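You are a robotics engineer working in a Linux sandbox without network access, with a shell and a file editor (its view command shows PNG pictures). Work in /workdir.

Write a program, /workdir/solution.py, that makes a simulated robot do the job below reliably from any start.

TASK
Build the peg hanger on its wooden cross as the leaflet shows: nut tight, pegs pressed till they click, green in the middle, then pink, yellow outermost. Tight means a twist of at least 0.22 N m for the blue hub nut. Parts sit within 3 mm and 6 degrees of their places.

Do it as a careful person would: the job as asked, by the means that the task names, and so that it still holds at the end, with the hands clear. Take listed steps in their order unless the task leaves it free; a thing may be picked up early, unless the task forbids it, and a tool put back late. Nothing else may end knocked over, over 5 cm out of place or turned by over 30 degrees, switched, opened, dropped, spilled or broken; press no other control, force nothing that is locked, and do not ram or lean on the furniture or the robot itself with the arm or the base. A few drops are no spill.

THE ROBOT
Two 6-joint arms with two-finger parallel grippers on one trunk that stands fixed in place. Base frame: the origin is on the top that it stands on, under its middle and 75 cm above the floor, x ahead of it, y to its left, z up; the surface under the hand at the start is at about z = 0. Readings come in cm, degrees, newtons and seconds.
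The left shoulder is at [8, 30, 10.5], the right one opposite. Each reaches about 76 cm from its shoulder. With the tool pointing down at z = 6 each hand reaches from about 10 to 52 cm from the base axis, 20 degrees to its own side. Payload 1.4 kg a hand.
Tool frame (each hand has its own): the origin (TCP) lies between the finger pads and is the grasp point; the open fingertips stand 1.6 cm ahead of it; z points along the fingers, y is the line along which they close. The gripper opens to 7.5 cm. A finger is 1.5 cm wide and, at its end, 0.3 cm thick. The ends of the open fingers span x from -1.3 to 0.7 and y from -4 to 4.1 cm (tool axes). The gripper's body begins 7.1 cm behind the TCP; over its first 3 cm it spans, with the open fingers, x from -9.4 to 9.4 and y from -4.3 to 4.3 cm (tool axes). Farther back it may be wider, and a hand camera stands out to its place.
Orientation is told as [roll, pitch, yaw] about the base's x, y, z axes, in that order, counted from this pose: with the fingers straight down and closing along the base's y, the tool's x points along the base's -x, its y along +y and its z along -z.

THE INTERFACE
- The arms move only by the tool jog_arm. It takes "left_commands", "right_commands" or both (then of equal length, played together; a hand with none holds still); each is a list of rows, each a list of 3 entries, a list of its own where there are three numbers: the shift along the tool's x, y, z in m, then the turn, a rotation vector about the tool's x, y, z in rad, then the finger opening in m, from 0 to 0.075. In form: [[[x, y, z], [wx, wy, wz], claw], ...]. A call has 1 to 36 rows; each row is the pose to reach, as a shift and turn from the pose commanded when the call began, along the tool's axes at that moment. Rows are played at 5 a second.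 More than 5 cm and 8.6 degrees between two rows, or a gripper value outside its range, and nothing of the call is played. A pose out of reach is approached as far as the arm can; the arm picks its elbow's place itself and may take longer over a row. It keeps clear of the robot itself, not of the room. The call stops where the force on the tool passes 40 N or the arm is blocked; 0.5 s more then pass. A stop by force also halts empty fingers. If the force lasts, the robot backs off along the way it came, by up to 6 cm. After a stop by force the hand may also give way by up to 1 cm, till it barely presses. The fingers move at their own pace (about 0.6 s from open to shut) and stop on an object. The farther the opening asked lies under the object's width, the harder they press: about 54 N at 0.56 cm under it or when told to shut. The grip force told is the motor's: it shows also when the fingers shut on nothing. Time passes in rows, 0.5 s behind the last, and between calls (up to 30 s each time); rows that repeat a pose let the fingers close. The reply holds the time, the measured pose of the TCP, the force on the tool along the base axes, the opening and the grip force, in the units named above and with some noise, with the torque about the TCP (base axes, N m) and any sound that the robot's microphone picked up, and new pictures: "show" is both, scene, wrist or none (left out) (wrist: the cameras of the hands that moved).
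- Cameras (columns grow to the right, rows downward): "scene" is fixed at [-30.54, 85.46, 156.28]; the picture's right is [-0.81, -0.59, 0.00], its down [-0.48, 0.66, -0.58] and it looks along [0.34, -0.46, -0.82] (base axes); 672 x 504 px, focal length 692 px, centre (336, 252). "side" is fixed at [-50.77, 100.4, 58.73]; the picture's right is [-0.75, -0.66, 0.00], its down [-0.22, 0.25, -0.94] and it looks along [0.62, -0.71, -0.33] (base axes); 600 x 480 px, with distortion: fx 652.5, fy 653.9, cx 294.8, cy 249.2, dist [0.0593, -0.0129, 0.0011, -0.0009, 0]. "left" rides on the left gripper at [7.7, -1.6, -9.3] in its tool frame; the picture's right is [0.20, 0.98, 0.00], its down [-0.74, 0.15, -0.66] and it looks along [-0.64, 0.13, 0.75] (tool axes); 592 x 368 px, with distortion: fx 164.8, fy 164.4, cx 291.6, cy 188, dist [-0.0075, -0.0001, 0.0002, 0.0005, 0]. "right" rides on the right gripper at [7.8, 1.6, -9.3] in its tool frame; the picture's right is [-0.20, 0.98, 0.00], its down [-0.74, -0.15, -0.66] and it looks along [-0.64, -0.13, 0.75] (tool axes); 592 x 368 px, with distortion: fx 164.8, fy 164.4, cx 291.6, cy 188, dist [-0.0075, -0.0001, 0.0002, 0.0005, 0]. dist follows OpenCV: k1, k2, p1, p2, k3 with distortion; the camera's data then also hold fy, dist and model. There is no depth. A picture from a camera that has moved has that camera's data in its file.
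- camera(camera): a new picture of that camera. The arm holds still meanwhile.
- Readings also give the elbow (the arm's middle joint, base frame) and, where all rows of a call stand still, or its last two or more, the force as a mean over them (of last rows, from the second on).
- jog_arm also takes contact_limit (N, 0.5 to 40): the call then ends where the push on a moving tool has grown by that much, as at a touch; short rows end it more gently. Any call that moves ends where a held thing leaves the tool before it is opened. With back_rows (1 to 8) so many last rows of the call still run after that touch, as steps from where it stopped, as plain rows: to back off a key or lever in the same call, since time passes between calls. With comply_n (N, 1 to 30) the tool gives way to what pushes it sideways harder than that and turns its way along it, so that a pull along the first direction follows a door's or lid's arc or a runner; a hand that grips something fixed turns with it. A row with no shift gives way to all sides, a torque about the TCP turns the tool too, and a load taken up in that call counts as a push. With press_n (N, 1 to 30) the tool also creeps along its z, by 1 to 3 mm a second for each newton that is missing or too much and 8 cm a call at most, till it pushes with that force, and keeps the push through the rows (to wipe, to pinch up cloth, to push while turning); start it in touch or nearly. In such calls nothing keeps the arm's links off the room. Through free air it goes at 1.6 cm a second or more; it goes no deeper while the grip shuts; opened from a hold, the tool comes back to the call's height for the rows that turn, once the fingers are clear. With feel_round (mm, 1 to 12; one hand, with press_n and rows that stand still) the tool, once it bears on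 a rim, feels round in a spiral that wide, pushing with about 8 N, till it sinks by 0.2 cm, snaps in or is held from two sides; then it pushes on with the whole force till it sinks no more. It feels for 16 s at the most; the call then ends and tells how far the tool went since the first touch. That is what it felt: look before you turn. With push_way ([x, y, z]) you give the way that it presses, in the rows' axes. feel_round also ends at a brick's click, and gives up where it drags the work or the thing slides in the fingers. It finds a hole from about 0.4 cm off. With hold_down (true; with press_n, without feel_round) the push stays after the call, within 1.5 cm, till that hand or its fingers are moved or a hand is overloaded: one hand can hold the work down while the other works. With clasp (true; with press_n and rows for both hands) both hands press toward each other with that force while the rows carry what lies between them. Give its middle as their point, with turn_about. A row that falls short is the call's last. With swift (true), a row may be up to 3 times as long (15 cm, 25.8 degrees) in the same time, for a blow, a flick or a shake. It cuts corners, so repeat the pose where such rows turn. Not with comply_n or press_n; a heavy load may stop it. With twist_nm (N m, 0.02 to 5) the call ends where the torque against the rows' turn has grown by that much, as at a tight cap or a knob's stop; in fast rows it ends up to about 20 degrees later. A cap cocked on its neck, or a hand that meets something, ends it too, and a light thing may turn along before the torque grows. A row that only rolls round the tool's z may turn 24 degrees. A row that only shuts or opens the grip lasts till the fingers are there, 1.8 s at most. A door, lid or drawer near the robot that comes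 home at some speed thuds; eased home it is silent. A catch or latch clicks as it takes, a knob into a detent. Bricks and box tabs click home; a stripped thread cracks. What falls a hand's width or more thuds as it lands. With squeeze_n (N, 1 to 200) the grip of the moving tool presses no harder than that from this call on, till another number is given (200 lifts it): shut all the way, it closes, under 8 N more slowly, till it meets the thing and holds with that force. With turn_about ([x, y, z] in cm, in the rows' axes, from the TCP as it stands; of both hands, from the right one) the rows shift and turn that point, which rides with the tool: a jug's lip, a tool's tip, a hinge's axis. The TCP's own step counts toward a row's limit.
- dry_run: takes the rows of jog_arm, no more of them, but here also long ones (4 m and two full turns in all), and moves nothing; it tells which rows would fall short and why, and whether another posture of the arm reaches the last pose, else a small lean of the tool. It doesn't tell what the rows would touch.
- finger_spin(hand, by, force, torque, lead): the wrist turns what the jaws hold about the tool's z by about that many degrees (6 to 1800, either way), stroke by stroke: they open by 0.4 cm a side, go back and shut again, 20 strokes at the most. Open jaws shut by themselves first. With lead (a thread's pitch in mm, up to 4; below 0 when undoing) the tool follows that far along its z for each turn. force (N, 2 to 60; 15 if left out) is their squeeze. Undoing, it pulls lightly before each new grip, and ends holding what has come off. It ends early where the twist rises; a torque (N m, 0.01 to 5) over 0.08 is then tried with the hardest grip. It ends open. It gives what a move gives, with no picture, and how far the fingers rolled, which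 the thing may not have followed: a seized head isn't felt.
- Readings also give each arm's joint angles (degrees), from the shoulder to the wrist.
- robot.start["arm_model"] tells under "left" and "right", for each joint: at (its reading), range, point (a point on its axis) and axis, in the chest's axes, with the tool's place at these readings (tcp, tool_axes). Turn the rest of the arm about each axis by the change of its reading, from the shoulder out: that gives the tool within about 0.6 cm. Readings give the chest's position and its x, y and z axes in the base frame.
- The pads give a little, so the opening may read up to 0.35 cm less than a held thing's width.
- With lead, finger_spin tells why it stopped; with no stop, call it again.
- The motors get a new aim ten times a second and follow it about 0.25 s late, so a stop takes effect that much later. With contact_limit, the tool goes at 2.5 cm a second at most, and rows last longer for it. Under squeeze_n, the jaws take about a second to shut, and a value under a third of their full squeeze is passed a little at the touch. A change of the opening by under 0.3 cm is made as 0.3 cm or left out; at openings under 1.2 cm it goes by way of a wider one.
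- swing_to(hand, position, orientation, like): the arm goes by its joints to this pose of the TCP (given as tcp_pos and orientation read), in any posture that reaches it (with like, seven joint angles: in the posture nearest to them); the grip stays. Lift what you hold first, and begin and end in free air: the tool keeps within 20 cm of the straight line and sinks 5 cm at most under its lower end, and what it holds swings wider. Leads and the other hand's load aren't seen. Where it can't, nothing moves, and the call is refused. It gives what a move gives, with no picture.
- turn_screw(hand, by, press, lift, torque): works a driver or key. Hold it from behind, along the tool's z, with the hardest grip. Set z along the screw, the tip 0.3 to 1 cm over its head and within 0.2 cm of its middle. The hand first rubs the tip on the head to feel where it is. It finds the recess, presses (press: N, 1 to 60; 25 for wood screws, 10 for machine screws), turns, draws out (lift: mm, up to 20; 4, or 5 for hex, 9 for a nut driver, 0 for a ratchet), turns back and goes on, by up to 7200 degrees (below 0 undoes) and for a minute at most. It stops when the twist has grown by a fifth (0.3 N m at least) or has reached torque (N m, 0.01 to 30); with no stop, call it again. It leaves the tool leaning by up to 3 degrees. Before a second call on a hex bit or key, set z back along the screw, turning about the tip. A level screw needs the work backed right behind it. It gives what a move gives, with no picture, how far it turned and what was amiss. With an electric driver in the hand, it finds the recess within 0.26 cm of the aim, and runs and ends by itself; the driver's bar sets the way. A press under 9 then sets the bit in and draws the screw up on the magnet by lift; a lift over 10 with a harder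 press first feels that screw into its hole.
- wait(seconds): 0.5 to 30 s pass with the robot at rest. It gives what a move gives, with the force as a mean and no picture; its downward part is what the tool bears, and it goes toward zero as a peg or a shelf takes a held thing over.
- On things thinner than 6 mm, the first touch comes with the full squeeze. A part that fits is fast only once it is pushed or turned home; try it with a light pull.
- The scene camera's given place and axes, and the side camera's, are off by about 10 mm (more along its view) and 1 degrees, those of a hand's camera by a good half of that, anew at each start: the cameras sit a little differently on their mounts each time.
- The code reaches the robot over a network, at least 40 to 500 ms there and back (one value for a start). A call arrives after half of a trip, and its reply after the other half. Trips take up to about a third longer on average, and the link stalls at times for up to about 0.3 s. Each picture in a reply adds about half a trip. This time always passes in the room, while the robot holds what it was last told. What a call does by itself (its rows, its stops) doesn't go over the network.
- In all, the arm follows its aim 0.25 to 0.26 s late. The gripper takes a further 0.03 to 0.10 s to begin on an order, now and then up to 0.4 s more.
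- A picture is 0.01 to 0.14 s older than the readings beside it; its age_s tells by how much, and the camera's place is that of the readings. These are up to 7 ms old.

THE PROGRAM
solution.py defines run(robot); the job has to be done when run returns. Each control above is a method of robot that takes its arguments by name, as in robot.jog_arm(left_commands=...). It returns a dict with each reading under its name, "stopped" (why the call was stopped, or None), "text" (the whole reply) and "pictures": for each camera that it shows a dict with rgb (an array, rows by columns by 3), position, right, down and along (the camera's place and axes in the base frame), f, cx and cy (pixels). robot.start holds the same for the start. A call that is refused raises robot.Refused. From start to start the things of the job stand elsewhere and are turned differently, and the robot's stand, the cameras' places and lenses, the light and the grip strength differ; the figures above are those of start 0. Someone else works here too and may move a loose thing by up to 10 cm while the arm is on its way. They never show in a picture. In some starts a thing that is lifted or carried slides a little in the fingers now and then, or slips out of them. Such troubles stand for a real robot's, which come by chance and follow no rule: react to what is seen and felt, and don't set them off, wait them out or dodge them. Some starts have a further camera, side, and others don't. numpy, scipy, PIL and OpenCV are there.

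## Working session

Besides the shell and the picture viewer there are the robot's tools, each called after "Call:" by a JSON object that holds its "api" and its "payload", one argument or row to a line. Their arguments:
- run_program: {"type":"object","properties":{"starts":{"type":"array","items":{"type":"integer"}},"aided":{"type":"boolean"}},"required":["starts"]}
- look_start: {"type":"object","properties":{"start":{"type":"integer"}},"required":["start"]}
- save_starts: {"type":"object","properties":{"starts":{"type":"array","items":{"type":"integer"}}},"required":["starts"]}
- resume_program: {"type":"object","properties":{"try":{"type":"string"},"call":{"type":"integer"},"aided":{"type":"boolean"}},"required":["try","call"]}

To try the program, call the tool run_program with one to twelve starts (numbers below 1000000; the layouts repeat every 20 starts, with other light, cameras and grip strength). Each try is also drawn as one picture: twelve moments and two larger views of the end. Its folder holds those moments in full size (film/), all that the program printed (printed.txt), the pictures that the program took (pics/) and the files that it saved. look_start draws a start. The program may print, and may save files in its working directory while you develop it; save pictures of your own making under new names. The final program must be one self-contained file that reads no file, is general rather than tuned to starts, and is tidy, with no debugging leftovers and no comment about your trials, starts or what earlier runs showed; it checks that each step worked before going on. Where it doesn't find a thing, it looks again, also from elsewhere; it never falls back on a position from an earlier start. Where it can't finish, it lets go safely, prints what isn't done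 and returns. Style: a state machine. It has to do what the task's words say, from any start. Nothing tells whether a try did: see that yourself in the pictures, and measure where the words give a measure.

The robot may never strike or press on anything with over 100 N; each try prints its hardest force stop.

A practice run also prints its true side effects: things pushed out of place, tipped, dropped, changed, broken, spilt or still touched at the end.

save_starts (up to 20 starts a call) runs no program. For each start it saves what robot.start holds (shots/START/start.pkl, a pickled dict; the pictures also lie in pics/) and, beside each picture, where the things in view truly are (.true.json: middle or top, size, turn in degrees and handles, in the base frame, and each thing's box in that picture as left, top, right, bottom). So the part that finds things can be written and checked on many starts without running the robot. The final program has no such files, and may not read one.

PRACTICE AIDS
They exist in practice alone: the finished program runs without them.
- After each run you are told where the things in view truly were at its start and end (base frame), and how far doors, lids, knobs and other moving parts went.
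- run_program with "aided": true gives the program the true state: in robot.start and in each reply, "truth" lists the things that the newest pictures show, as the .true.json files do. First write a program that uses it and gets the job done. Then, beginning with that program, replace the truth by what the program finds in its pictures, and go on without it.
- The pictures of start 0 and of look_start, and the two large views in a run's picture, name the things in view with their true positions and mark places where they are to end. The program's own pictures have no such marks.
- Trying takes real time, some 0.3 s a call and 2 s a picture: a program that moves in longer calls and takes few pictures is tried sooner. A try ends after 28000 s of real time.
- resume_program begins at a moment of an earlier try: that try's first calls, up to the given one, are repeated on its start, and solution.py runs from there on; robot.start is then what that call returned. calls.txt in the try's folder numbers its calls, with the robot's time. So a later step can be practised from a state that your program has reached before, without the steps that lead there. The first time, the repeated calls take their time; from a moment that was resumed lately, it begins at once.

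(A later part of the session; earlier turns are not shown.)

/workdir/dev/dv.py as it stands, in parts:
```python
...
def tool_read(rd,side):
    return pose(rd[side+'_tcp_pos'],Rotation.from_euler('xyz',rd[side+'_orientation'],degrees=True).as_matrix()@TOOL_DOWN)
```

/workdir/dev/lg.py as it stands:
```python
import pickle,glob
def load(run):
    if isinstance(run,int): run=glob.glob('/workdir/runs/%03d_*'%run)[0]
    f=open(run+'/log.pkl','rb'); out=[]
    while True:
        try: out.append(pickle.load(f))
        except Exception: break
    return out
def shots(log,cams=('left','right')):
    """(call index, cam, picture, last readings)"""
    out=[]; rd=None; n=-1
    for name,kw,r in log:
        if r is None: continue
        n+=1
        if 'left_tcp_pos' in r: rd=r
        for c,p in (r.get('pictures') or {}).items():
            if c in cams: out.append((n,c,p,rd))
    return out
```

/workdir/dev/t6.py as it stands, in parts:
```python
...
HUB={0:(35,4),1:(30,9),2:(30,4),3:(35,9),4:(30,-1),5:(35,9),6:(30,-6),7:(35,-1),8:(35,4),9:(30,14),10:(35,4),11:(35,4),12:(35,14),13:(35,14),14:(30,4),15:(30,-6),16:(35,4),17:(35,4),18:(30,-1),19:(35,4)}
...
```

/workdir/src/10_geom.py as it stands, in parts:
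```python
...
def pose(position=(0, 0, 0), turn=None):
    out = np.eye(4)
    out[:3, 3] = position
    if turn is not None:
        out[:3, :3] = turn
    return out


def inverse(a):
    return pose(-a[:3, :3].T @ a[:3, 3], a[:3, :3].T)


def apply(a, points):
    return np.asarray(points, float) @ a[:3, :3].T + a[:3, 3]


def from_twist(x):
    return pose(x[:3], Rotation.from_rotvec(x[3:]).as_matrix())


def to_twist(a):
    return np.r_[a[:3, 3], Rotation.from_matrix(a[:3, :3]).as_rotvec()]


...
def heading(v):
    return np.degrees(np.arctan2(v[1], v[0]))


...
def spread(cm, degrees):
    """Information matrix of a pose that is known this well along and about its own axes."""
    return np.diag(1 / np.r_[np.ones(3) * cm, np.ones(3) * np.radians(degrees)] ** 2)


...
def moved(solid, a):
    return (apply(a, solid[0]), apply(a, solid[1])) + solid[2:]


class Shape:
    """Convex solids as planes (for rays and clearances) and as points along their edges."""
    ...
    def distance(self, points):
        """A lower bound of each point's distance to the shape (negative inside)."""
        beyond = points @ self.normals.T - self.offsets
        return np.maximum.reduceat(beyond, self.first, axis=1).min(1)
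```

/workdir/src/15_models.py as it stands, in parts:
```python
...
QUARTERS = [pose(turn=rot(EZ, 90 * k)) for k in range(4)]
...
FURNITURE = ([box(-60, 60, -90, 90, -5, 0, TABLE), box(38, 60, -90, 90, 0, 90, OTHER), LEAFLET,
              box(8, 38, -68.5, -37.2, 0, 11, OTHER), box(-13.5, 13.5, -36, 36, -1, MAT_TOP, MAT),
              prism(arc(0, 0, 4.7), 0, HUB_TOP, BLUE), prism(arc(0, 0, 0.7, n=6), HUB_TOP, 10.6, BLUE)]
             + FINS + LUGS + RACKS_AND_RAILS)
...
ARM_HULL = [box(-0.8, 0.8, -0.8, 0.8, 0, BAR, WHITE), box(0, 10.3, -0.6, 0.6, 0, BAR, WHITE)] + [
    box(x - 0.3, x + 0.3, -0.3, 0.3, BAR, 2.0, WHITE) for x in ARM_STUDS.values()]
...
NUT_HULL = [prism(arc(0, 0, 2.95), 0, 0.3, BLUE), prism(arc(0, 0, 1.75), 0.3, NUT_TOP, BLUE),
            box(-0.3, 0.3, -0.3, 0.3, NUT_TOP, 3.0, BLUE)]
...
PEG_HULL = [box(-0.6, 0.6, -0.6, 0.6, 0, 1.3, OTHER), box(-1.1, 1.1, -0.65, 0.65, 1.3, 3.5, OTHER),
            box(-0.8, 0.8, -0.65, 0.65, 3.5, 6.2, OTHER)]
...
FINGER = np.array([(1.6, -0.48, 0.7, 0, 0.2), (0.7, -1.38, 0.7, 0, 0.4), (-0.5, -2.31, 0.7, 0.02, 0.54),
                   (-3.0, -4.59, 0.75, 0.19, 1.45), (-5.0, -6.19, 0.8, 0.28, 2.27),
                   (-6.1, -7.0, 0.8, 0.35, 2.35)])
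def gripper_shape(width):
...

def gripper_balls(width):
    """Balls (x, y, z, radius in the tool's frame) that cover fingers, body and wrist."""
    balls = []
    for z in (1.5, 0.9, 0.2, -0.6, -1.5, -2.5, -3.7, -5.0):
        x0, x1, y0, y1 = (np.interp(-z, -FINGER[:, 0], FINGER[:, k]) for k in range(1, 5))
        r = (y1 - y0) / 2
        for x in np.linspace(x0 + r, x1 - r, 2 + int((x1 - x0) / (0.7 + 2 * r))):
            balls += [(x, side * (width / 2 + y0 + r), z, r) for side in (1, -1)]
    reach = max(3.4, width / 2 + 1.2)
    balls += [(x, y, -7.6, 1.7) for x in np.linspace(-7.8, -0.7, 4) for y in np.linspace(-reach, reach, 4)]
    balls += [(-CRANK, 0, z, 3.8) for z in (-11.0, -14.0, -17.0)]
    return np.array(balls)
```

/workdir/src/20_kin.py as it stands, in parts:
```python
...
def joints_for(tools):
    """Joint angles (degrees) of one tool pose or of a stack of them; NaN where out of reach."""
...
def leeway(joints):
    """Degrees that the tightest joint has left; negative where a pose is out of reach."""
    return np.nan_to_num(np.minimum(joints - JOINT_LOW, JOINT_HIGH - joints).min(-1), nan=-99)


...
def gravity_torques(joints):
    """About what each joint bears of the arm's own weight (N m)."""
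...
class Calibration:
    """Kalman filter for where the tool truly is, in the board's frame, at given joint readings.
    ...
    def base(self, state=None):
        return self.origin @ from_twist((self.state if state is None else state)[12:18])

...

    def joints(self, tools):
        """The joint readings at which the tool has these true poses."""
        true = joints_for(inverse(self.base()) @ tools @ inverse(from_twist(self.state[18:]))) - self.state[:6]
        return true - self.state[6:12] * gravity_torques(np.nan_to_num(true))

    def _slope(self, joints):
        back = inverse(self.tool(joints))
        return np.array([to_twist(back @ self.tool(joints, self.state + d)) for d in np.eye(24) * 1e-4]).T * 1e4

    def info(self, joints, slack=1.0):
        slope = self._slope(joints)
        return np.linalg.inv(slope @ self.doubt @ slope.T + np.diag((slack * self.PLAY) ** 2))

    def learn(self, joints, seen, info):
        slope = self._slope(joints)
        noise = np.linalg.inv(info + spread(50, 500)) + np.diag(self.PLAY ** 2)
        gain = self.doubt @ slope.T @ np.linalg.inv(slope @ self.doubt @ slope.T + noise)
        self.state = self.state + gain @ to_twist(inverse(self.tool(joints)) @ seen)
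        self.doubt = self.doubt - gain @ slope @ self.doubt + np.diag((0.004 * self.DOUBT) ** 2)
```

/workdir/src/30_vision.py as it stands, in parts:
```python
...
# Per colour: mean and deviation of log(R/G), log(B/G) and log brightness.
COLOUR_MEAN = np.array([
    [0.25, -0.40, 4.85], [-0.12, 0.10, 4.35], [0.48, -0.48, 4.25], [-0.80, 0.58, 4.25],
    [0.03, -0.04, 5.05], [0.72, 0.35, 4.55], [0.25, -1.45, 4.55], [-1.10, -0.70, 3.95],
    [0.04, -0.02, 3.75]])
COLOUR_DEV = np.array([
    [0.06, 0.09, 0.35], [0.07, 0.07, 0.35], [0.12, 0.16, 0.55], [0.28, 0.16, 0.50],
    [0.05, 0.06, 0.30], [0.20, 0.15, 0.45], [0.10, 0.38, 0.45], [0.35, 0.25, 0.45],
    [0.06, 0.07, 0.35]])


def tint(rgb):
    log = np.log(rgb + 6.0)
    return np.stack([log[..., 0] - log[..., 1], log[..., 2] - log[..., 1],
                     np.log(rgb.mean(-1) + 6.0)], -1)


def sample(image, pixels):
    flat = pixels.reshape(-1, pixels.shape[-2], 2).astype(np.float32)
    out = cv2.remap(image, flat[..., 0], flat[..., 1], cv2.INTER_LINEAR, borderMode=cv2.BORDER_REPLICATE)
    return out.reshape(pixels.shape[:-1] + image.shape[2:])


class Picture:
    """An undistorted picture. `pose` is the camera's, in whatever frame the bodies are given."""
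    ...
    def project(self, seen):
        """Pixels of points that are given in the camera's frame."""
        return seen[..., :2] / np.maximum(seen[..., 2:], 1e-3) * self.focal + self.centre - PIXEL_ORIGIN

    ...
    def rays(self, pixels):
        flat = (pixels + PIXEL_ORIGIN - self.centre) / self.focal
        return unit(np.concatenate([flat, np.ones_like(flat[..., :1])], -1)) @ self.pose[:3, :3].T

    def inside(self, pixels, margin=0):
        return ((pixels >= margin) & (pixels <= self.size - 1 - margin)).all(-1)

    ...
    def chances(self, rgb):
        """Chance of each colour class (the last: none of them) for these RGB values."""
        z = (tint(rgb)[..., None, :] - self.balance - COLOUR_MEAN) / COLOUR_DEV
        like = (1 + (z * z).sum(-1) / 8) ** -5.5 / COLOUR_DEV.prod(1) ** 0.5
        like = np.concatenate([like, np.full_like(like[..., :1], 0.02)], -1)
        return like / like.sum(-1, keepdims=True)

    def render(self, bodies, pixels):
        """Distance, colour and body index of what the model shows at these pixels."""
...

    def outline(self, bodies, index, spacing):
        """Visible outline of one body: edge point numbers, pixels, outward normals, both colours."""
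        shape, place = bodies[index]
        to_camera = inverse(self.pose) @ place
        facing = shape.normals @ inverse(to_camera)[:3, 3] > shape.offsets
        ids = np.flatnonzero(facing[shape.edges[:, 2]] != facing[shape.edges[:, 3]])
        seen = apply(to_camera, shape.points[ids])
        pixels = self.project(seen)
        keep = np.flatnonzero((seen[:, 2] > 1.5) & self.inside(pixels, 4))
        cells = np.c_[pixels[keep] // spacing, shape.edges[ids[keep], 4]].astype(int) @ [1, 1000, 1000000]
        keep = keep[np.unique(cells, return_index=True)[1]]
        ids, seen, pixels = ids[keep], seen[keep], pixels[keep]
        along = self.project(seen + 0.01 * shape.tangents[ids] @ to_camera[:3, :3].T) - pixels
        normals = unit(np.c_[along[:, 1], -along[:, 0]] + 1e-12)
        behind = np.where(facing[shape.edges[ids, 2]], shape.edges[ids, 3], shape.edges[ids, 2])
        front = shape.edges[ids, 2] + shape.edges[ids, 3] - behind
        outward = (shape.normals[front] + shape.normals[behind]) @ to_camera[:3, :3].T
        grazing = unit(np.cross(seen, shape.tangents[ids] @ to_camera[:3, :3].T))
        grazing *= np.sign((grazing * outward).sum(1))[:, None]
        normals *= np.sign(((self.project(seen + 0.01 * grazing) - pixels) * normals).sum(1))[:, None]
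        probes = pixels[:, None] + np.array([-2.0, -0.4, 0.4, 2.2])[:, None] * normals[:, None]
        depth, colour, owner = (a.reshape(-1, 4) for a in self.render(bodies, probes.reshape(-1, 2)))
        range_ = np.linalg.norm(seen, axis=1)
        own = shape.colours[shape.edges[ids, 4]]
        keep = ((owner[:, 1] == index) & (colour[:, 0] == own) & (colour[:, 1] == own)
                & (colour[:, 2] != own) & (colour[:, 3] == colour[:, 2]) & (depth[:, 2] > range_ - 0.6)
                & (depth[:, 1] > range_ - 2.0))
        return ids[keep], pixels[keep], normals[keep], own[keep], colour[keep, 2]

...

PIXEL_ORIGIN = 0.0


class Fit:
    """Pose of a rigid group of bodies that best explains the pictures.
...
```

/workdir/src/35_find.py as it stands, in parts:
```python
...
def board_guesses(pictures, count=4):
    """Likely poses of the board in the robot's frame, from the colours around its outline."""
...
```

```bash
cd /workdir && cat dev/t3.py dev/t4.py dev/t5.py dev/cal.py
```

```text
__name__='x'
exec(open('/workdir/dev/cal.py').read())
from scipy.optimize import least_squares
for c in ('left','right'):
    base=np.array([6,30 if c=='left' else -30,10.5])
    J=[j for j in range(41) if S[j][1]==c and not 3<=j<=12]
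    told=[pics[j].told@inverse(mount[c]) for j in J]; true=[pics[j].pose@inverse(mount[c]) for j in J]
    Q=[joints_for(base,t) for t in told]
    print('fk check',gap(chain(base,Q[3])[-1],told[3]))
    def tau(q):
        F=chain(base,q); P=[f[:3,3] for f in F]
        masses=[(1.2,(P[1]+P[2])/2,1),(1.0,(P[2]+P[3])/2,2),(0.45,(P[3]+P[4])/2,3),(0.4,P[4],4),(0.7,apply(F[5],(0,0,7)),5)]
        return np.array([sum(np.cross(p-P[i],[0,0,-m*0.0981])@(F[i][:3,:3]@JOINT_AXES[i]) for m,p,k in masses if k>=i) for i in range(6)])
    TA=[tau(q) for q in Q]
    for mode in ('off','off+comp','off+comp+base'):
        def res(x):
            r=[]
            for q,ta,t in zip(Q,TA,true):
                Bs=pose(base)@from_twist(x[18:24]*[1,1,1,.0175,.0175,.0175])@pose(-base) if 'base' in mode else np.eye(4)
                T=Bs@chain(base,q+x[:6]+(x[12:18]*ta if 'comp' in mode else 0))[-1]@from_twist(x[6:12]*[1,1,1,.0175,.0175,.0175])
                r.append(to_twist(inverse(T)@t)*[1,1,1,57,57,57])
            return np.array(r)
        x=least_squares(lambda x:np.r_[(res(x)*[20,20,20,7,7,7]).ravel(),x*0.3],np.zeros(24)).x
        print(c,mode,'rms',res(x).std(0),'\n  off',x[:6],'mount',x[6:12],'comp',x[12:18],'base',x[18:])
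__name__='x'
exec(open('/workdir/dev/cal.py').read())
shapes=[Shape(it[1](dims[it[0]]),0.1) for it in items]
def rect(T,xr,yr,z,js,k=40,gain=1.5):
    X,Y=np.meshgrid(np.arange(xr[0]*k,xr[1]*k+1)/k,np.arange(yr[0]*k,yr[1]*k+1)/k)
    P=apply(T,np.stack([X,Y,X*0+z],-1)); acc=[]
    for j in js:
        px=pics[j].pixels(P)
        if pics[j].inside(px).all(): 
            a=sample(pics[j].rgb,px); acc.append(a*100/a.mean())
    im=(np.mean(acc,0)[...,::-1]).clip(0,255); g=im.mean(2); g=((g-g.mean())/g.std()*45+128).clip(0,255).astype(np.uint8); im=cv2.cvtColor(g,cv2.COLOR_GRAY2BGR)
    for x in range(int(np.ceil(xr[0])),int(xr[1])+1):
        for y in range(int(np.ceil(yr[0])),int(yr[1])+1): cv2.drawMarker(im,(int((x-xr[0])*k),int((y-yr[0])*k)),(0,0,255),cv2.MARKER_CROSS,5)
    cv2.putText(im,str(z),(3,15),0,0.5,(0,255,0))
    return im
H=pose((35,4,0)); js=[18,19,20,21,22,34,35,36,len(pics)-1]
sheet([rect(H,(-5,5),(-5,5),z,js) for z in (8.3,8.6,8.9,9.2,9.5,10.6)],3)
n=len(pics)
sheet([rect(items[i][2],(-1.5,11),(-1.2,1.2),z,js,60) for i,js in ((11,[n-5,16,4,14,15]),(12,[n-3,13,14,15,17,n-2])) for z in (1.0,1.15,1.3,1.85,2.0)],2,'/workdir/v/b.png')
__name__='x'
exec(open('/workdir/dev/cal.py').read())
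H=np.array([35,4,0])
print(pics[19].on_level(np.array([[146,172.7],[365.3,204]]),0)-H)
def P(n):
    d=json.load(open(f'runs/002_start0/pics/{n}_right.json')); d['rgb']=cv2.imread(f'runs/002_start0/pics/{n}_right.png')[...,::-1]; return Picture(d)
def tri(obs):
    A=np.zeros((3,3)); r=np.zeros(3)
    for p,px in obs:
        d=p.rays(np.array(px,float)); M=np.eye(3)-np.outer(d,d); A+=M; r+=M@p.pose[:3,3]
    return np.linalg.solve(A,r)
f=lambda x,y:(591.5-x/2,367.5-y/2)
print(tri([(P('006'),f(715,372)),(P('008'),f(788,1090-736))])-H, tri([(P('006'),f(312,442)),(P('008'),f(410,1135-736))])-H)
# table edges
p=pics[13]; g=lambda x,y:(591-x/1.4,367-y/1.4)
print(p.on_level(np.array([g(50,514),g(290,250),g(380,145),g(480,152)]),0)-H)
p=pics[29]; print(p.on_level(np.array([g(1400-829,730-515),g(1655-829,900-515)]),0)-H)
exec(open('/workdir/dev/dv.py').read()); exec(open('/workdir/dev/par.py').read())
import os
S=[s for s in lg.shots(lg.load(3)) if s[0]<=39]+[s for s in lg.shots(lg.load(2))] if os.path.exists('runs/002_start0/log.pkl') else [s for s in lg.shots(lg.load(3)) if s[0]<=39]
pics=[Picture(s[2]) for s in S]
extra=[]
for n,c in (('029','right'),('031','right'),('033','right'),('036','left'),('038','left'),('040','left'),('043','left'),('026','right')):
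    d=json.load(open(f'runs/002_start0/pics/{n}_{c}.json')); d['rgb']=cv2.imread(f'runs/002_start0/pics/{n}_{c}.png')[...,::-1]
    pics.append(Picture(d)); S.append((0,c,d,{c+'_width':7.5}))
mount={c:inverse(tool_read(S[i][3],c))@pics[i].told for i,c in ((0,'right'),(1,'left'))}
dims={'b':dict(D0),'p':dict(P0),'a':dict(A0),'n':dict(N0),'f':dict(F0)}
fixed={'b':['hr','bz','br','sz','rx','rdx','pz','hz0'],'p':['top','li'],'a':['sz','L'],'n':['fr','sz','sr'],'f':['az','ax1','bx1','cx1','dx1','dz']}
rack=[(GREEN,41.5,-21),(PINK,27.5,-27),(PINK,27.5,-15),(PINK,34.5,-21),(PINK,41.5,-27),(YELLOW,27.5,-21),(YELLOW,34.5,-27),(YELLOW,34.5,-15),(YELLOW,41.5,-15)]
def armpose(c,yaw,tilt=0): return pose(c,rot(EZ,yaw)@rot(EY,tilt))@pose((-4.75,0,-1))
items=[('b',lambda d:board_solids(d),pose((35,4,0)))]+[('p',(lambda c:lambda d:peg_solids(d,c))(c),pose((x,y,1.4),rot(EZ,-90))) for c,x,y in rack]
items+=[('a',arm_solids,armpose(*a)) for a in (((23.5,37,1.8),17),((38.2,31,2.7),0),((28.2,24.8,1.8),97),((44.4,22.4,2.4),170,8))]
items+=[('n',nut_solids,pose((39.2,45.8,0)))]
items=[list(i) for i in items]
table=(Shape([box(-5,60,-55,60,-1,0,TABLE,False)]),pose())
hand={c:np.eye(4) for c in mount}
if os.path.exists('dev/cal.pkl'):
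    dims,hand,pp,ip=pickle.load(open('dev/cal.pkl','rb'))
    for p,T in zip(pics,pp): p.pose=T
    for i,T in zip(items,ip): i[2]=T
names=[(k,n) for k in dims for n in dims[k] if n not in fixed[k]]
free=[i for i,it in enumerate(items) if it[0] in 'an']
def scene(j):
    c=S[j][1]; w=S[j][3][c+'_width']
    fb=lambda d:finger_solids(d,w)
    return items+[['f',fb,pics[j].pose@inverse(mount[c])@hand[c]]]
def bodies(j,shapes): 
    sc=scene(j)
    return [(s,it[2]) for s,it in zip(shapes,sc)]+[(Shape(sc[-1][1](dims['f'])),sc[-1][2]),table]
if __name__=='__main__':
  for reach in map(float,sys.argv[1:]):
    shapes=[Shape(it[1](dims[it[0]])) for it in items]
    nd=len(names); no=6*len(free); N=nd+no+12+6*len(pics)
    H=np.eye(N)*1e-2; g=np.zeros(N); H[:nd,:nd]+=np.eye(nd)*30; H[nd:nd+no,nd:nd+no]+=np.eye(no)*np.tile([100,100,100,1e3,1e3,1e3],len(free)); st={}
    for k,c in enumerate(mount):
        o=nd+no+6*k; I=spread(0.3,0.05); H[o:o+6,o:o+6]+=I*20; g[o:o+6]+=20*I@to_twist(hand[c])
    for j,p in enumerate(pics):
        B=bodies(j,shapes); sc=scene(j); c=S[j][1]
        if reach>9:
            tool=p.pose@inverse(mount[c]); old=p.pose; p.pose=mount[c]
            f=Fit([(p,[(B[-2][0],hand[c])])],B[:-2]+[table],inverse(tool),spread(1,4),frame=np.eye(4),reaches=(20,12,8),traced=10)
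            p.pose=inverse(f.place)@mount[c]; continue
        for i,it in enumerate(sc):
            ids,px,n,w=p.match(B,i,reach,3); sh=B[i][0]
            if not len(ids): continue
            miss,slope,w=Fit._misses(it[2],np.zeros(6),p,sh.points[ids],px,n,w)
            J=np.zeros((len(ids),N)); c0=corners(it[1](dims[it[0]]))
            for a,(k,nm) in enumerate(names):
                if k==it[0]:
                    dc=(corners(it[1]({**dims[k],nm:dims[k][nm]+1e-3}))-c0)/1e-3
                    e=sh.edges[ids]; s=sh.share[ids][:,None]
                    J[:,a]=((dc[e[:,0]]*(1-s)+dc[e[:,1]]*s)*slope[:,:3]).sum(1)
            if i in free: o=nd+6*free.index(i); J[:,o:o+6]=slope
            if it[0]=='f': o=nd+no+6*list(mount).index(c); J[:,o:o+6]=slope
            else:
                o=nd+no+12+6*j
                J[:,o:o+6]=-Fit._misses(p.pose,np.zeros(6),p,apply(inverse(p.pose)@it[2],sh.points[ids]),px,n,w)[1]
            t=w/(1+(miss/max(reach/3,0.5))**2)**1.5
            H+=J.T@(J*t[:,None]); g+=J.T@(t*miss); st.setdefault(it[0],[]).extend(miss[w>0.1])
    if reach<=9:
        x=-np.linalg.solve(H,g)
        for a,(k,nm) in enumerate(names): dims[k][nm]+=x[a]
        for a,i in enumerate(free): items[i][2]=items[i][2]@from_twist(x[nd+6*a:nd+6*a+6])
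        for k,c in enumerate(mount): hand[c]=hand[c]@from_twist(x[nd+no+6*k:][:6])
        for j,p in enumerate(pics): p.pose=p.pose@from_twist(x[nd+no+12+6*j:][:6])
        print(reach,{k:(len(v),round(float(np.median(np.abs(v))),2)) for k,v in st.items()})
  pickle.dump((dims,hand,[p.pose for p in pics],[i[2] for i in items]),open('dev/cal.pkl','wb'))
  for k in dims: print(k,' '.join('%s=%.2f'%a for a in dims[k].items()))
  print({c:to_twist(h) for c,h in hand.items()})
```

```bash
cd /workdir && export OMP_NUM_THREADS=1 && python - <<'E'
import re
s=open('src/30_vision.py').read()
a=s.index('COLOUR_MEAN = '); b=s.index('def tint')
s=s[:a]+'''COLOUR_MEAN = np.array([
    [0.23, -0.39, 4.72], [-0.06, 0.03, 4.38], [0.41, -0.46, 4.18], [-0.62, 0.50, 4.40],
    [0.04, -0.07, 5.00], [0.73, 0.21, 4.50], [0.26, -1.55, 4.45], [-0.72, -0.72, 4.05],
    [0.08, -0.10, 3.80]])
COLOUR_DEV = np.array([
    [0.05, 0.07, 0.30], [0.05, 0.05, 0.30], [0.08, 0.14, 0.50], [0.22, 0.12, 0.45],
    [0.04, 0.05, 0.38], [0.18, 0.14, 0.40], [0.08, 0.42, 0.40], [0.22, 0.22, 0.35],
    [0.06, 0.07, 0.33]])


'''+s[b:]
s=s.replace(' - PIXEL_ORIGIN','').replace(' + PIXEL_ORIGIN','').replace('PIXEL_ORIGIN = 0.0\n\n\n','')
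s=s.replace('''    def outline(self''','''    def marks(self, bodies, step):
        """A grid of pixels with the point, colour and body that the model shows at each."""
        pixels = np.stack(np.meshgrid(*(np.arange(step / 2, n, step) for n in self.size)), -1).reshape(-1, 2)
        depth, colour, owner = self.render(bodies, pixels)
        hit = owner >= 0
        return pixels[hit], self.pose[:3, 3] + self.rays(pixels[hit]) * depth[hit, None], colour[hit], owner[hit]

    def rebalance(self, bodies):
        """Take the colour cast and exposure from where mat and table should show."""
        pixels, _, colour, _ = self.marks(bodies, 12)
        off = tint(sample(self.rgb, pixels)) - COLOUR_MEAN[np.minimum(colour, DARK)]
        casts = [np.median(off[colour == c], 0) for c in (MAT, TABLE) if (colour == c).sum() > 25]
        if casts:
            self.balance = np.clip(np.mean(casts, 0), (-0.15, -0.2, -0.6), (0.15, 0.2, 0.6))

    def outline(self''')
open('src/30_vision.py','w').write(s)
s=open('src/35_find.py').read()
s+='''

def colour_search(picture, others, place, info):
    """Pose of the board near `place` whose colours agree best with the picture.

    `info` tells how well `place` is known, about the axes of the frame that it is given in.
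    """
    random, doubt = np.random.default_rng(0), np.linalg.inv(info)
    chance = picture.chances(cv2.blur(picture.rgb, (3, 3))[::2, ::2]).astype(np.float32)
    pixels, _, _, _ = picture.marks(others, 2)
    chance[tuple((pixels[:, ::-1] / 2).astype(int).T)] = 0
    worth = 2 * chance - chance[..., :WHITE].sum(2, keepdims=True)
    to_camera, best = inverse(picture.pose), np.zeros((1, 6))
    for count, scale, blur in ((6000, 1.0, 5), (2500, 0.4, 4), (2000, 0.2, 2.5), (1500, 0.1, 1.5)):
        now = from_twist(best[0]) @ place
        _, points, colour, _ = picture.marks([(BOARD, now), (ROOM, now)], 7)
        chosen = np.concatenate([random.permutation(np.flatnonzero(colour == c))[:n]
                                 for c, n in ((TABLE, 100), (MAT, 150), (WOOD, 100), (BLUE, 50))])
        points = apply(inverse(from_twist(best[0])), points[chosen])
        twists = best[random.integers(len(best), size=count)] + scale * random.multivariate_normal(
            np.zeros(6), doubt, count)
        turns = to_camera[:3, :3] @ Rotation.from_rotvec(twists[:, 3:]).as_matrix()
        pixels = picture.project(points @ turns.transpose(0, 2, 1) + apply(to_camera, twists[:, None, :3]))
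        shown = picture.inside(pixels, 1)
        cell = np.where(shown[..., None], pixels / 2, 0).astype(int)
        smooth = ndimage.gaussian_filter(worth, (blur, blur, 0))
        score = (shown * smooth[cell[..., 1], cell[..., 0], colour[chosen]]).sum(1)
        best = twists[np.argsort(((twists @ info) * twists).sum(1) - score)[:25]]
    return from_twist(best[0]) @ place
'''
open('src/35_find.py','w').write(s)
s=open('src/20_kin.py').read()
a=s.index('    def joints(self, tools)')
s=s[:a]+'''    def joints(self, tools):
        """The joint readings at which the tool has these true poses."""
        joints = free = joints_for(inverse(self.base()) @ tools @ inverse(from_twist(self.state[18:]))) - self.state[:6]
        for _ in range(2):
            joints = free - self.state[6:12] * gravity_torques(np.nan_to_num(joints))
        return joints

    def _slope(self, joints):
        back = inverse(self.tool(joints))
        return np.array([to_twist(back @ self.tool(joints, self.state + d)) for d in np.eye(24) * 1e-4]).T * 1e4

    def info(self, joints):
        """How well the tool's pose is known at these readings, about its own axes."""
        slope = self._slope(joints)
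        return np.linalg.inv(slope @ self.doubt @ slope.T + np.diag(self.PLAY ** 2))

    def learn(self, joints, seen, info):
        """Take in a fit of the tool's pose that had this filter's own forecast as its prior."""
        forecast = self.info(joints)
        gain = self.doubt @ self._slope(joints).T @ forecast
        self.state = self.state + gain @ to_twist(inverse(self.tool(joints)) @ seen)
        self.doubt = (self.doubt - gain @ (np.linalg.inv(forecast) - np.linalg.inv(info)) @ gain.T
                      + np.diag((0.004 * self.DOUBT) ** 2))
'''
open('src/20_kin.py','w').write(s)
E
cat > dev/t7.py <<'E'
__name__='x'
exec(open('/workdir/dev/t6.py').read())
for s in range(20):
    d=pickle.load(open(f'shots/{s}/start.pkl','rb')); t=time.time()
    P={c:Picture(d['pictures'][c]) for c in ('left','right','scene')}
    G=board_guesses(list(P.values())); o=[G[0][:2,3]-HUB[s],round(heading(G[0][:,0])),round(time.time()-t,1)]
    for c in ('left','right'):
        t=time.time()
        p=P[c]; rd=tool_read(d,c); p.pose=inverse(rd)@p.told; g=gripper_shape(7.5)
        f=Fit([(p,[])],[(g,pose())],pose(),spread(0.6,0.6),frame=p.pose,reaches=(20,12,6,3,2))
        p.pose=inverse(f.place)@p.pose; o+=['|',round(f.support,2)]
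        sh=pose((6,30 if c=='left' else -30,10.5)); q=joints_for(inverse(sh)@rd)
        cal=Calibration(inverse(G[0])@sh); info=cal.info(q); pl=inverse(cal.tool(q))
        st=colour_search(p,[(g,pose())],pl,info/1.5)
        p.rebalance([(g,pose()),(BOARD,st),(ROOM,st)])
        f=Fit([(p,[(g,pose())])],[(BOARD,pose()),(ROOM,pose())],pl,info,frame=pose(),reaches=(16,10,6,3,2),start=st)
        tool=pose((*HUB[s],0))@inverse(f.place); e=to_twist(inverse(rd)@tool)
        o+=[round(f.support,2),f.hits,round(f.surprise,1),e[:3].round(1),np.degrees(e[3:]).round(1),np.round(gap(st,f.place),1),round(time.time()-t,1)]
    print(s,*o)
E
python dev/t7.py
```

```text
0 [-3.75 -1.  ] 3 3.9 | 0.95 0.87 433 3.0 [ 0.1 -0.  -0.3] [-2.6  0.1 -1.1] [1.3 4.2] 1.4 | 0.97 0.87 408 1.7 [-0.   0.1 -0.3] [-0.2  0.1 -1.2] [0.5 2.3] 1.3
1 [1.25 1.5 ] 0 3.7 | 0.99 0.81 371 2.1 [-0.   0.1 -0.3] [0.4 2.8 1.1] [0.4 1.8] 1.5 | 0.99 0.83 227 1.3 [ 0.2  0.1 -0.4] [0.8 0.5 0.4] [1.7 2.3] 1.2
2 [-1.25  1.5 ] 0 3.6 | 0.83 0.9 351 1.3 [ 0.   0.  -0.3] [ 0.8 -1.2  0.8] [0.2 0.7] 1.4 | 0.94 0.86 280 1.3 [ 0.1  0.1 -0.4] [-0.9 -0.   2.1] [0.6 1.8] 1.2
3 [-1.25  1.5 ] -6 3.5 | 0.98 0.88 503 1.7 [ 0.   0.  -0.2] [ 0.2  1.1 -2.5] [0.6 1. ] 1.5 | 0.88 0.62 155 3.1 [-5.5  0.3 -1.7] [ 0.1 -4.8  2.2] [4. 8.] 1.0
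4 [3.75 0.25] -3 3.2 | 0.88 0.26 120 2.2 [ 7.  -0.2 -1.1] [0.9 1.3 2.1] [ 8.4 16.3] 1.3 | 0.92 0.86 348 2.9 [-0.   0.1 -0.3] [-1.   4.2 -1.9] [0.1 4.7] 1.2
5 [1.25 0.25] 0 3.5 | 0.95 0.81 466 1.4 [-0.   0.  -0.4] [0.8 0.5 2.7] [0.2 1.4] 1.4 | 0.97 0.74 281 1.9 [-0.1  0.1 -0.2] [-0.3  2.9 -0.8] [1.3 1.7] 1.2
6 [-1.25  0.25] 0 3.5 | 0.85 0.84 230 0.8 [ 0.1 -0.1 -0.4] [0.4 0.7 0.4] [0.7 0.7] 1.1 | 0.89 0.79 327 1.2 [-0.   0.1 -0.3] [-0.9  0.8 -3.1] [0.7 3.4] 1.2
7 [0.   0.25] 3 2.8 | 0.98 0.93 444 1.0 [ 0.  -0.1 -0.3] [ 0.8 -1.2  2.6] [0.1 1.8] 1.3 | 0.94 0.86 410 2.0 [-0.1 -0.  -0.3] [ 2.1  1.4 -1.3] [0.6 1.1] 1.2
8 [-5.   -2.25] 0 3.5 | 1.0 0.82 413 2.6 [-0.  -0.  -0.3] [-0.8 -0.4  4.2] [0.4 3.1] 1.4 | 0.94 0.87 400 2.5 [ 0.   0.1 -0.3] [-0.3  3.4 -0.6] [0.2 1. ] 1.3
9 [3.75 0.25] 0 3.3 | 0.99 0.78 439 4.2 [ 0.  -0.  -0.4] [-0.8  5.7  0. ] [1.3 4.3] 1.4 | 0.97 0.79 184 2.2 [ 0.1  0.2 -0.4] [-0.6 -0.7  4. ] [5.7 4.9] 1.0
10 [-1.25  0.25] 0 4.2 | 0.99 0.9 435 1.1 [ 0.   0.  -0.3] [-2.4 -0.4  0.8] [1.6 5.1] 1.3 | 0.96 0.83 344 1.4 [ 0.   0.  -0.3] [ 1.4 -2.4  1. ] [0.7 1.8] 1.1
11 [ 0. -1.] 3 3.7 | 0.99 0.87 431 1.7 [ 0.  -0.1 -0.3] [-0.9 -1.2 -0.4] [0.5 2.2] 1.4 | 0.95 0.86 377 1.0 [ 0.   0.1 -0.3] [ 0.8 -0.2  2.6] [0.8 2.1] 1.3
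12 [1.25 0.25] 0 3.7 | 0.99 0.84 541 1.9 [-0.  -0.  -0.2] [ 1.7 -2.5  4.2] [0.6 1.5] 1.5 | 0.96 0.78 266 1.2 [-0.   0.1 -0.2] [ 1.6 -2.5 -2.5] [2.7 2.9] 1.1
13 [0.  1.5] 0 3.6 | 0.97 0.82 352 2.1 [-0.7 -0.9  0. ] [4.  0.5 2.3] [0.3 3. ] 1.3 | 0.97 0.75 229 1.0 [-0.   0.1 -0.2] [ 0.3 -1.5  0.5] [1.9 3.7] 1.1
14 [1.25 0.25] 0 3.4 | 0.95 0.91 359 1.8 [ 0.   0.  -0.2] [1.  2.7 0.2] [0.2 3.4] 1.2 | 0.99 0.89 264 1.9 [ 0.2 -0.  -0.3] [ 0.8 -4.8 -2.9] [1.5 5.2] 1.1
15 [-1.25 -1.  ] 0 3.6 | 0.98 0.88 280 1.4 [ 0.1 -0.  -0.3] [ 0.5  0.8 -2.9] [1.4 2.5] 1.1 | 0.85 0.85 343 1.4 [ 0.   0.2 -0.3] [-1.3 -2.3  2. ] [0.7 1.7] 1.3
16 [0.   0.25] 3 3.5 | 0.98 0.78 386 2.2 [ 0.  -0.1 -0.4] [ 2.5 -0.9 -3.5] [0.6 1.2] 1.3 | 0.96 0.85 362 2.2 [-0.   0.2 -0.3] [-2.1  2.6  4.8] [0.4 2.2] 1.3
17 [-1.25 -1.  ] 3 3.5 | 0.96 0.83 392 2.8 [ 0.1 -0.1 -0.3] [-1.  -3.8 -1.5] [1.1 4.2] 1.3 | 0.95 0.85 362 0.8 [ 0.   0.2 -0.3] [ 0.  -1.3  1.3] [1.1 3.3] 1.2
18 [1.25 1.5 ] 0 3.7 | 0.89 0.91 316 1.2 [ 0.2 -0.  -0.3] [ 0.1 -0.4  1.6] [0.4 1.1] 1.4 | 0.92 0.88 285 1.4 [ 0.1  0.  -0.3] [ 2.7 -1.2 -1.9] [0.6 0.3] 1.3
19 [0.  1.5] -3 3.7 | 0.89 0.88 437 1.6 [ 0.   0.  -0.3] [-0.2  1.1 -0.6] [1.1 1.4] 1.3 | 0.98 0.87 388 2.1 [-0.   0.  -0.4] [ 3.5  2.3 -2.2] [0.7 1. ] 1.2
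```

```bash
cd /workdir && export OMP_NUM_THREADS=1 && python - <<'E'
s=open('src/15_models.py').read()
a=s.index('def gripper_balls')
s=s[:a]+'''def gripper_balls(width, camera):
    """Balls (x, y, z, radius in the tool's frame) that cover fingers, body, wrist and camera."""
    balls = []
    for z in (1.5, 0.9, 0.2, -0.6, -1.5, -2.5, -3.7, -5.0):
        x0, x1, y0, y1 = (np.interp(-z, -FINGER[:, 0], FINGER[:, k]) for k in range(1, 5))
        r = (y1 - y0) / 2
        for x in np.linspace(x0 + r, x1 - r, 2 + int((x1 - x0) / (0.7 + 2 * r))):
            balls += [(x, side * (width / 2 + y0 + r), z, r) for side in (1, -1)]
    reach = max(3.4, width / 2 + 1.2)
    balls += [(x, y, -7.6, 1.9) for x in np.linspace(-7.8, -0.7, 4) for y in np.linspace(-reach, reach, 4)]
    balls += [(-CRANK, 0, z, 3.8) for z in (-11.0, -14.0, -17.0)]
    balls += [(8.2, camera[1], -10, 2.2), (5, camera[1], -12, 1.7), (2, camera[1] / 2, -13, 1.7)]
    return np.array(balls)
'''
open('src/15_models.py','w').write(s)
E
cat > dev/t8.py <<'E'
exec(open('/workdir/dev/dv.py').read())
def pinch(point, yaw, tilt, pad): return pose(point, rot(EZ,yaw)@rot(EY,tilt)@TOOL_DOWN)@pose(-np.array(pad))
for hub in [(35,4),(35,-1),(30,-6),(35,14),(30,14),(30,4)]:
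    print('hub',hub)
    placed=[]
    seats=[('G',pose((0,0,11.6),rot(EZ,90)))]+[('P%d'%k,QUARTERS[k]@pose((6.8,0,9.5))) for k in range(4)]+[('Y%d'%k,QUARTERS[k]@pose((11.8,0,9.5))) for k in range(4)]
    base=FURNITURE+[moved(s,q@pose((2.4,0,8.3))) for q in QUARTERS for s in ARM_HULL]+[moved(s,pose((0,0,9.5))) for s in NUT_HULL]
    for name,seat in seats:
        obs=Shape(base+[moved(s,T) for n,T in seats if n!=name and 'GPY'.index(n[0])<='GPY'.index(name[0]) for s in PEG_HULL],5)
        out=[]
        for side,sy in (('L',30),('R',-30)):
            sh=pose((6-hub[0],sy-hub[1],10.5)); B=gripper_balls(2.6,(7.7,-1.6 if side=='L' else 1.6,0))
            C=[(h,f,t) for h in (3.4,4.2,5.0) for f in (0,180) for t in range(-50,51,5)]
            T=np.array([seat@pinch((0,0,h),f,t,(-0.4,0,0.4)) for h,f,t in C])
            up=T.copy(); up[:,2,3]+=2.0
            lw=np.minimum(leeway(joints_for(inverse(sh)@T)),leeway(joints_for(inverse(sh)@up)))
            ok=[]
            for c,t,l in zip(C,T,lw):
                if l>3:
                    cl=(obs.distance(apply(t,B[:,:3]))-B[:,3]).min()
                    ok.append((round(min(cl,0.75),1),-abs(c[2]),c,round(l)))
            ok.sort(reverse=True)
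            out.append((side,len([o for o in ok if o[0]>0.4]),[(float(o[0]),)+o[2:] for o in ok[:1]]))
        print('  ',name,*out)
E
python dev/t8.py
```

```text
hub (35, 4)
   G ('L', 22, [(0.8, (3.4, 180, -15), 4)]) ('R', 18, [(0.8, (5.0, 0, -25), 5)])
   P0 ('L', 9, [(0.8, (3.4, 0, -15), 3)]) ('R', 2, [(0.8, (5.0, 0, -30), 7)])
   P1 ('L', 52, [(0.8, (3.4, 180, -5), 4)]) ('R', 3, [(0.8, (3.4, 0, -25), 4)])
   P2 ('L', 34, [(0.8, (3.4, 180, -5), 5)]) ('R', 43, [(0.8, (3.4, 180, -15), 5)])
   P3 ('L', 9, [(0.8, (3.4, 0, -15), 3)]) ('R', 25, [(0.8, (3.4, 180, -10), 3)])
   Y0 ('L', 0, [(0.3, (5.0, 0, -25), 7)]) ('R', 0, [(-1.2, (5.0, 0, -45), 32)])
   Y1 ('L', 60, [(0.8, (3.4, 0, 0), 5)]) ('R', 0, [(-1.2, (4.2, 0, -35), 9)])
   Y2 ('L', 57, [(0.8, (3.4, 180, 0), 3)]) ('R', 52, [(0.8, (3.4, 0, 5), 4)])
   Y3 ('L', 0, [(0.3, (5.0, 0, -25), 7)]) ('R', 38, [(0.8, (4.2, 180, -10), 5)])
hub (35, -1)
   G ('L', 20, [(0.8, (4.2, 180, -20), 4)]) ('R', 20, [(0.8, (4.2, 0, -20), 5)])
   P0 ('L', 5, [(0.8, (5.0, 0, -25), 5)]) ('R', 7, [(0.8, (4.2, 0, -20), 4)])
   P1 ('L', 26, [(0.8, (4.2, 180, -10), 3)]) ('R', 7, [(0.8, (4.2, 0, -20), 4)])
   P2 ('L', 40, [(0.8, (3.4, 180, -10), 5)]) ('R', 38, [(0.8, (4.2, 180, -10), 5)])
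   P3 ('L', 5, [(0.8, (5.0, 0, -25), 7)]) ('R', 38, [(0.8, (4.2, 180, -10), 5)])
   Y0 ('L', 0, [(-1.2, (5.0, 0, -45), 37)]) ('R', 0, [(-0.8, (5.0, 0, -30), 11)])
   Y1 ('L', 52, [(0.8, (3.4, 180, -5), 4)]) ('R', 0, [(-0.8, (5.0, 0, -30), 11)])
   Y2 ('L', 56, [(0.8, (4.2, 0, 5), 4)]) ('R', 55, [(0.8, (3.4, 180, -5), 5)])
   Y3 ('L', 0, [(-1.2, (4.2, 0, -30), 8)]) ('R', 55, [(0.8, (3.4, 180, -5), 5)])
hub (30, -6)
   G ('L', 20, [(0.8, (4.2, 180, -20), 5)]) ('R', 25, [(0.8, (3.4, 0, -10), 4)])
   P0 ('L', 3, [(0.8, (3.4, 0, -25), 6)]) ('R', 13, [(0.8, (4.2, 0, -10), 3)])
   P1 ('L', 26, [(0.8, (4.2, 180, -10), 5)]) ('R', 13, [(0.8, (4.2, 0, -10), 3)])
   P2 ('L', 47, [(0.8, (4.2, 0, 10), 4)]) ('R', 55, [(0.8, (3.4, 180, 0), 4)])
   P3 ('L', 5, [(0.8, (5.0, 0, -25), 5)]) ('R', 55, [(0.8, (3.4, 180, 0), 4)])
   Y0 ('L', 0, [(-1.2, (5.0, 0, -45), 30)]) ('R', 4, [(0.8, (4.2, 0, -15), 4)])
   Y1 ('L', 29, [(0.8, (4.2, 180, -5), 3)]) ('R', 4, [(0.8, (4.2, 0, -15), 4)])
   Y2 ('L', 47, [(0.8, (4.2, 0, 10), 3)]) ('R', 64, [(0.8, (4.2, 180, 0), 3)])
   Y3 ('L', 0, [(-1.2, (5.0, 0, -35), 18)]) ('R', 64, [(0.8, (4.2, 180, 0), 3)])
hub (35, 14)
   G ('L', 49, [(0.8, (4.2, 0, 10), 3)]) ('R', 11, [(0.8, (4.2, 0, -35), 8)])
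   P0 ('L', 13, [(0.8, (4.2, 0, -10), 4)]) ('R', 0, [(-1.4, (3.4, 0, -50), 11)])
   P1 ('L', 62, [(0.8, (4.2, 0, 0), 3)]) ('R', 0, [(-1.2, (5.0, 0, -45), 10)])
   P2 ('L', 31, [(0.8, (3.4, 180, 0), 5)]) ('R', 21, [(0.8, (4.2, 0, 30), 5)])
   P3 ('L', 13, [(0.8, (4.2, 0, -10), 4)]) ('R', 19, [(0.8, (3.4, 180, -20), 3)])
   Y0 ('L', 4, [(0.8, (4.2, 0, -15), 4)]) ('R', 0, [])
   Y1 ('L', 33, [(0.8, (4.2, 0, 0), 3)]) ('R', 0, [])
   Y2 ('L', 47, [(0.8, (4.2, 180, 0), 3)]) ('R', 18, [(0.8, (3.4, 0, 30), 5)])
   Y3 ('L', 5, [(0.8, (5.0, 0, -15), 4)]) ('R', 22, [(0.8, (3.4, 180, -15), 4)])
hub (30, 14)
   G ('L', 52, [(0.8, (4.2, 180, -10), 3)]) ('R', 15, [(0.8, (5.0, 0, -30), 6)])
   P0 ('L', 16, [(0.8, (4.2, 0, -5), 3)]) ('R', 0, [(-1.3, (4.2, 0, -45), 5)])
   P1 ('L', 65, [(0.8, (4.2, 180, 0), 3)]) ('R', 0, [(-1.0, (5.0, 0, -40), 19)])
   P2 ('L', 47, [(0.8, (4.2, 180, 0), 3)]) ('R', 18, [(0.8, (3.4, 0, 30), 5)])
   P3 ('L', 16, [(0.8, (4.2, 0, -5), 4)]) ('R', 22, [(0.8, (3.4, 180, -15), 4)])
   Y0 ('L', 7, [(0.8, (4.2, 0, -10), 4)]) ('R', 0, [(-1.2, (3.4, 0, -50), 11)])
   Y1 ('L', 31, [(0.8, (4.2, 180, 0), 3)]) ('R', 0, [(-1.2, (5.0, 0, -50), 23)])
   Y2 ('L', 57, [(0.8, (3.4, 180, 0), 4)]) ('R', 4, [(0.8, (3.4, 0, 40), 4)])
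   Y3 ('L', 8, [(0.8, (5.0, 0, -10), 4)]) ('R', 25, [(0.8, (3.4, 180, -10), 4)])
hub (30, 4)
   G ('L', 25, [(0.8, (3.4, 180, -10), 4)]) ('R', 21, [(0.8, (5.0, 0, -20), 5)])
   P0 ('L', 12, [(0.8, (3.4, 0, -10), 3)]) ('R', 6, [(0.8, (3.4, 0, -20), 3)])
   P1 ('L', 49, [(0.8, (3.4, 180, 0), 3)]) ('R', 6, [(0.8, (3.4, 0, -20), 6)])
   P2 ('L', 57, [(0.8, (3.4, 180, 0), 3)]) ('R', 52, [(0.8, (3.4, 0, 5), 4)])
   P3 ('L', 12, [(0.8, (3.4, 0, -10), 3)]) ('R', 28, [(0.8, (3.4, 180, -5), 3)])
   Y0 ('L', 3, [(0.8, (5.0, 0, -20), 7)]) ('R', 0, [(-0.8, (5.0, 0, -30), 7)])
   Y1 ('L', 61, [(0.8, (3.4, 180, 0), 5)]) ('R', 0, [(-0.8, (5.0, 0, -30), 9)])
   Y2 ('L', 63, [(0.8, (4.2, 0, 0), 3)]) ('R', 51, [(0.8, (3.4, 0, 5), 5)])
   Y3 ('L', 2, [(0.8, (5.0, 0, -20), 7)]) ('R', 29, [(0.8, (4.2, 180, -5), 4)])
```

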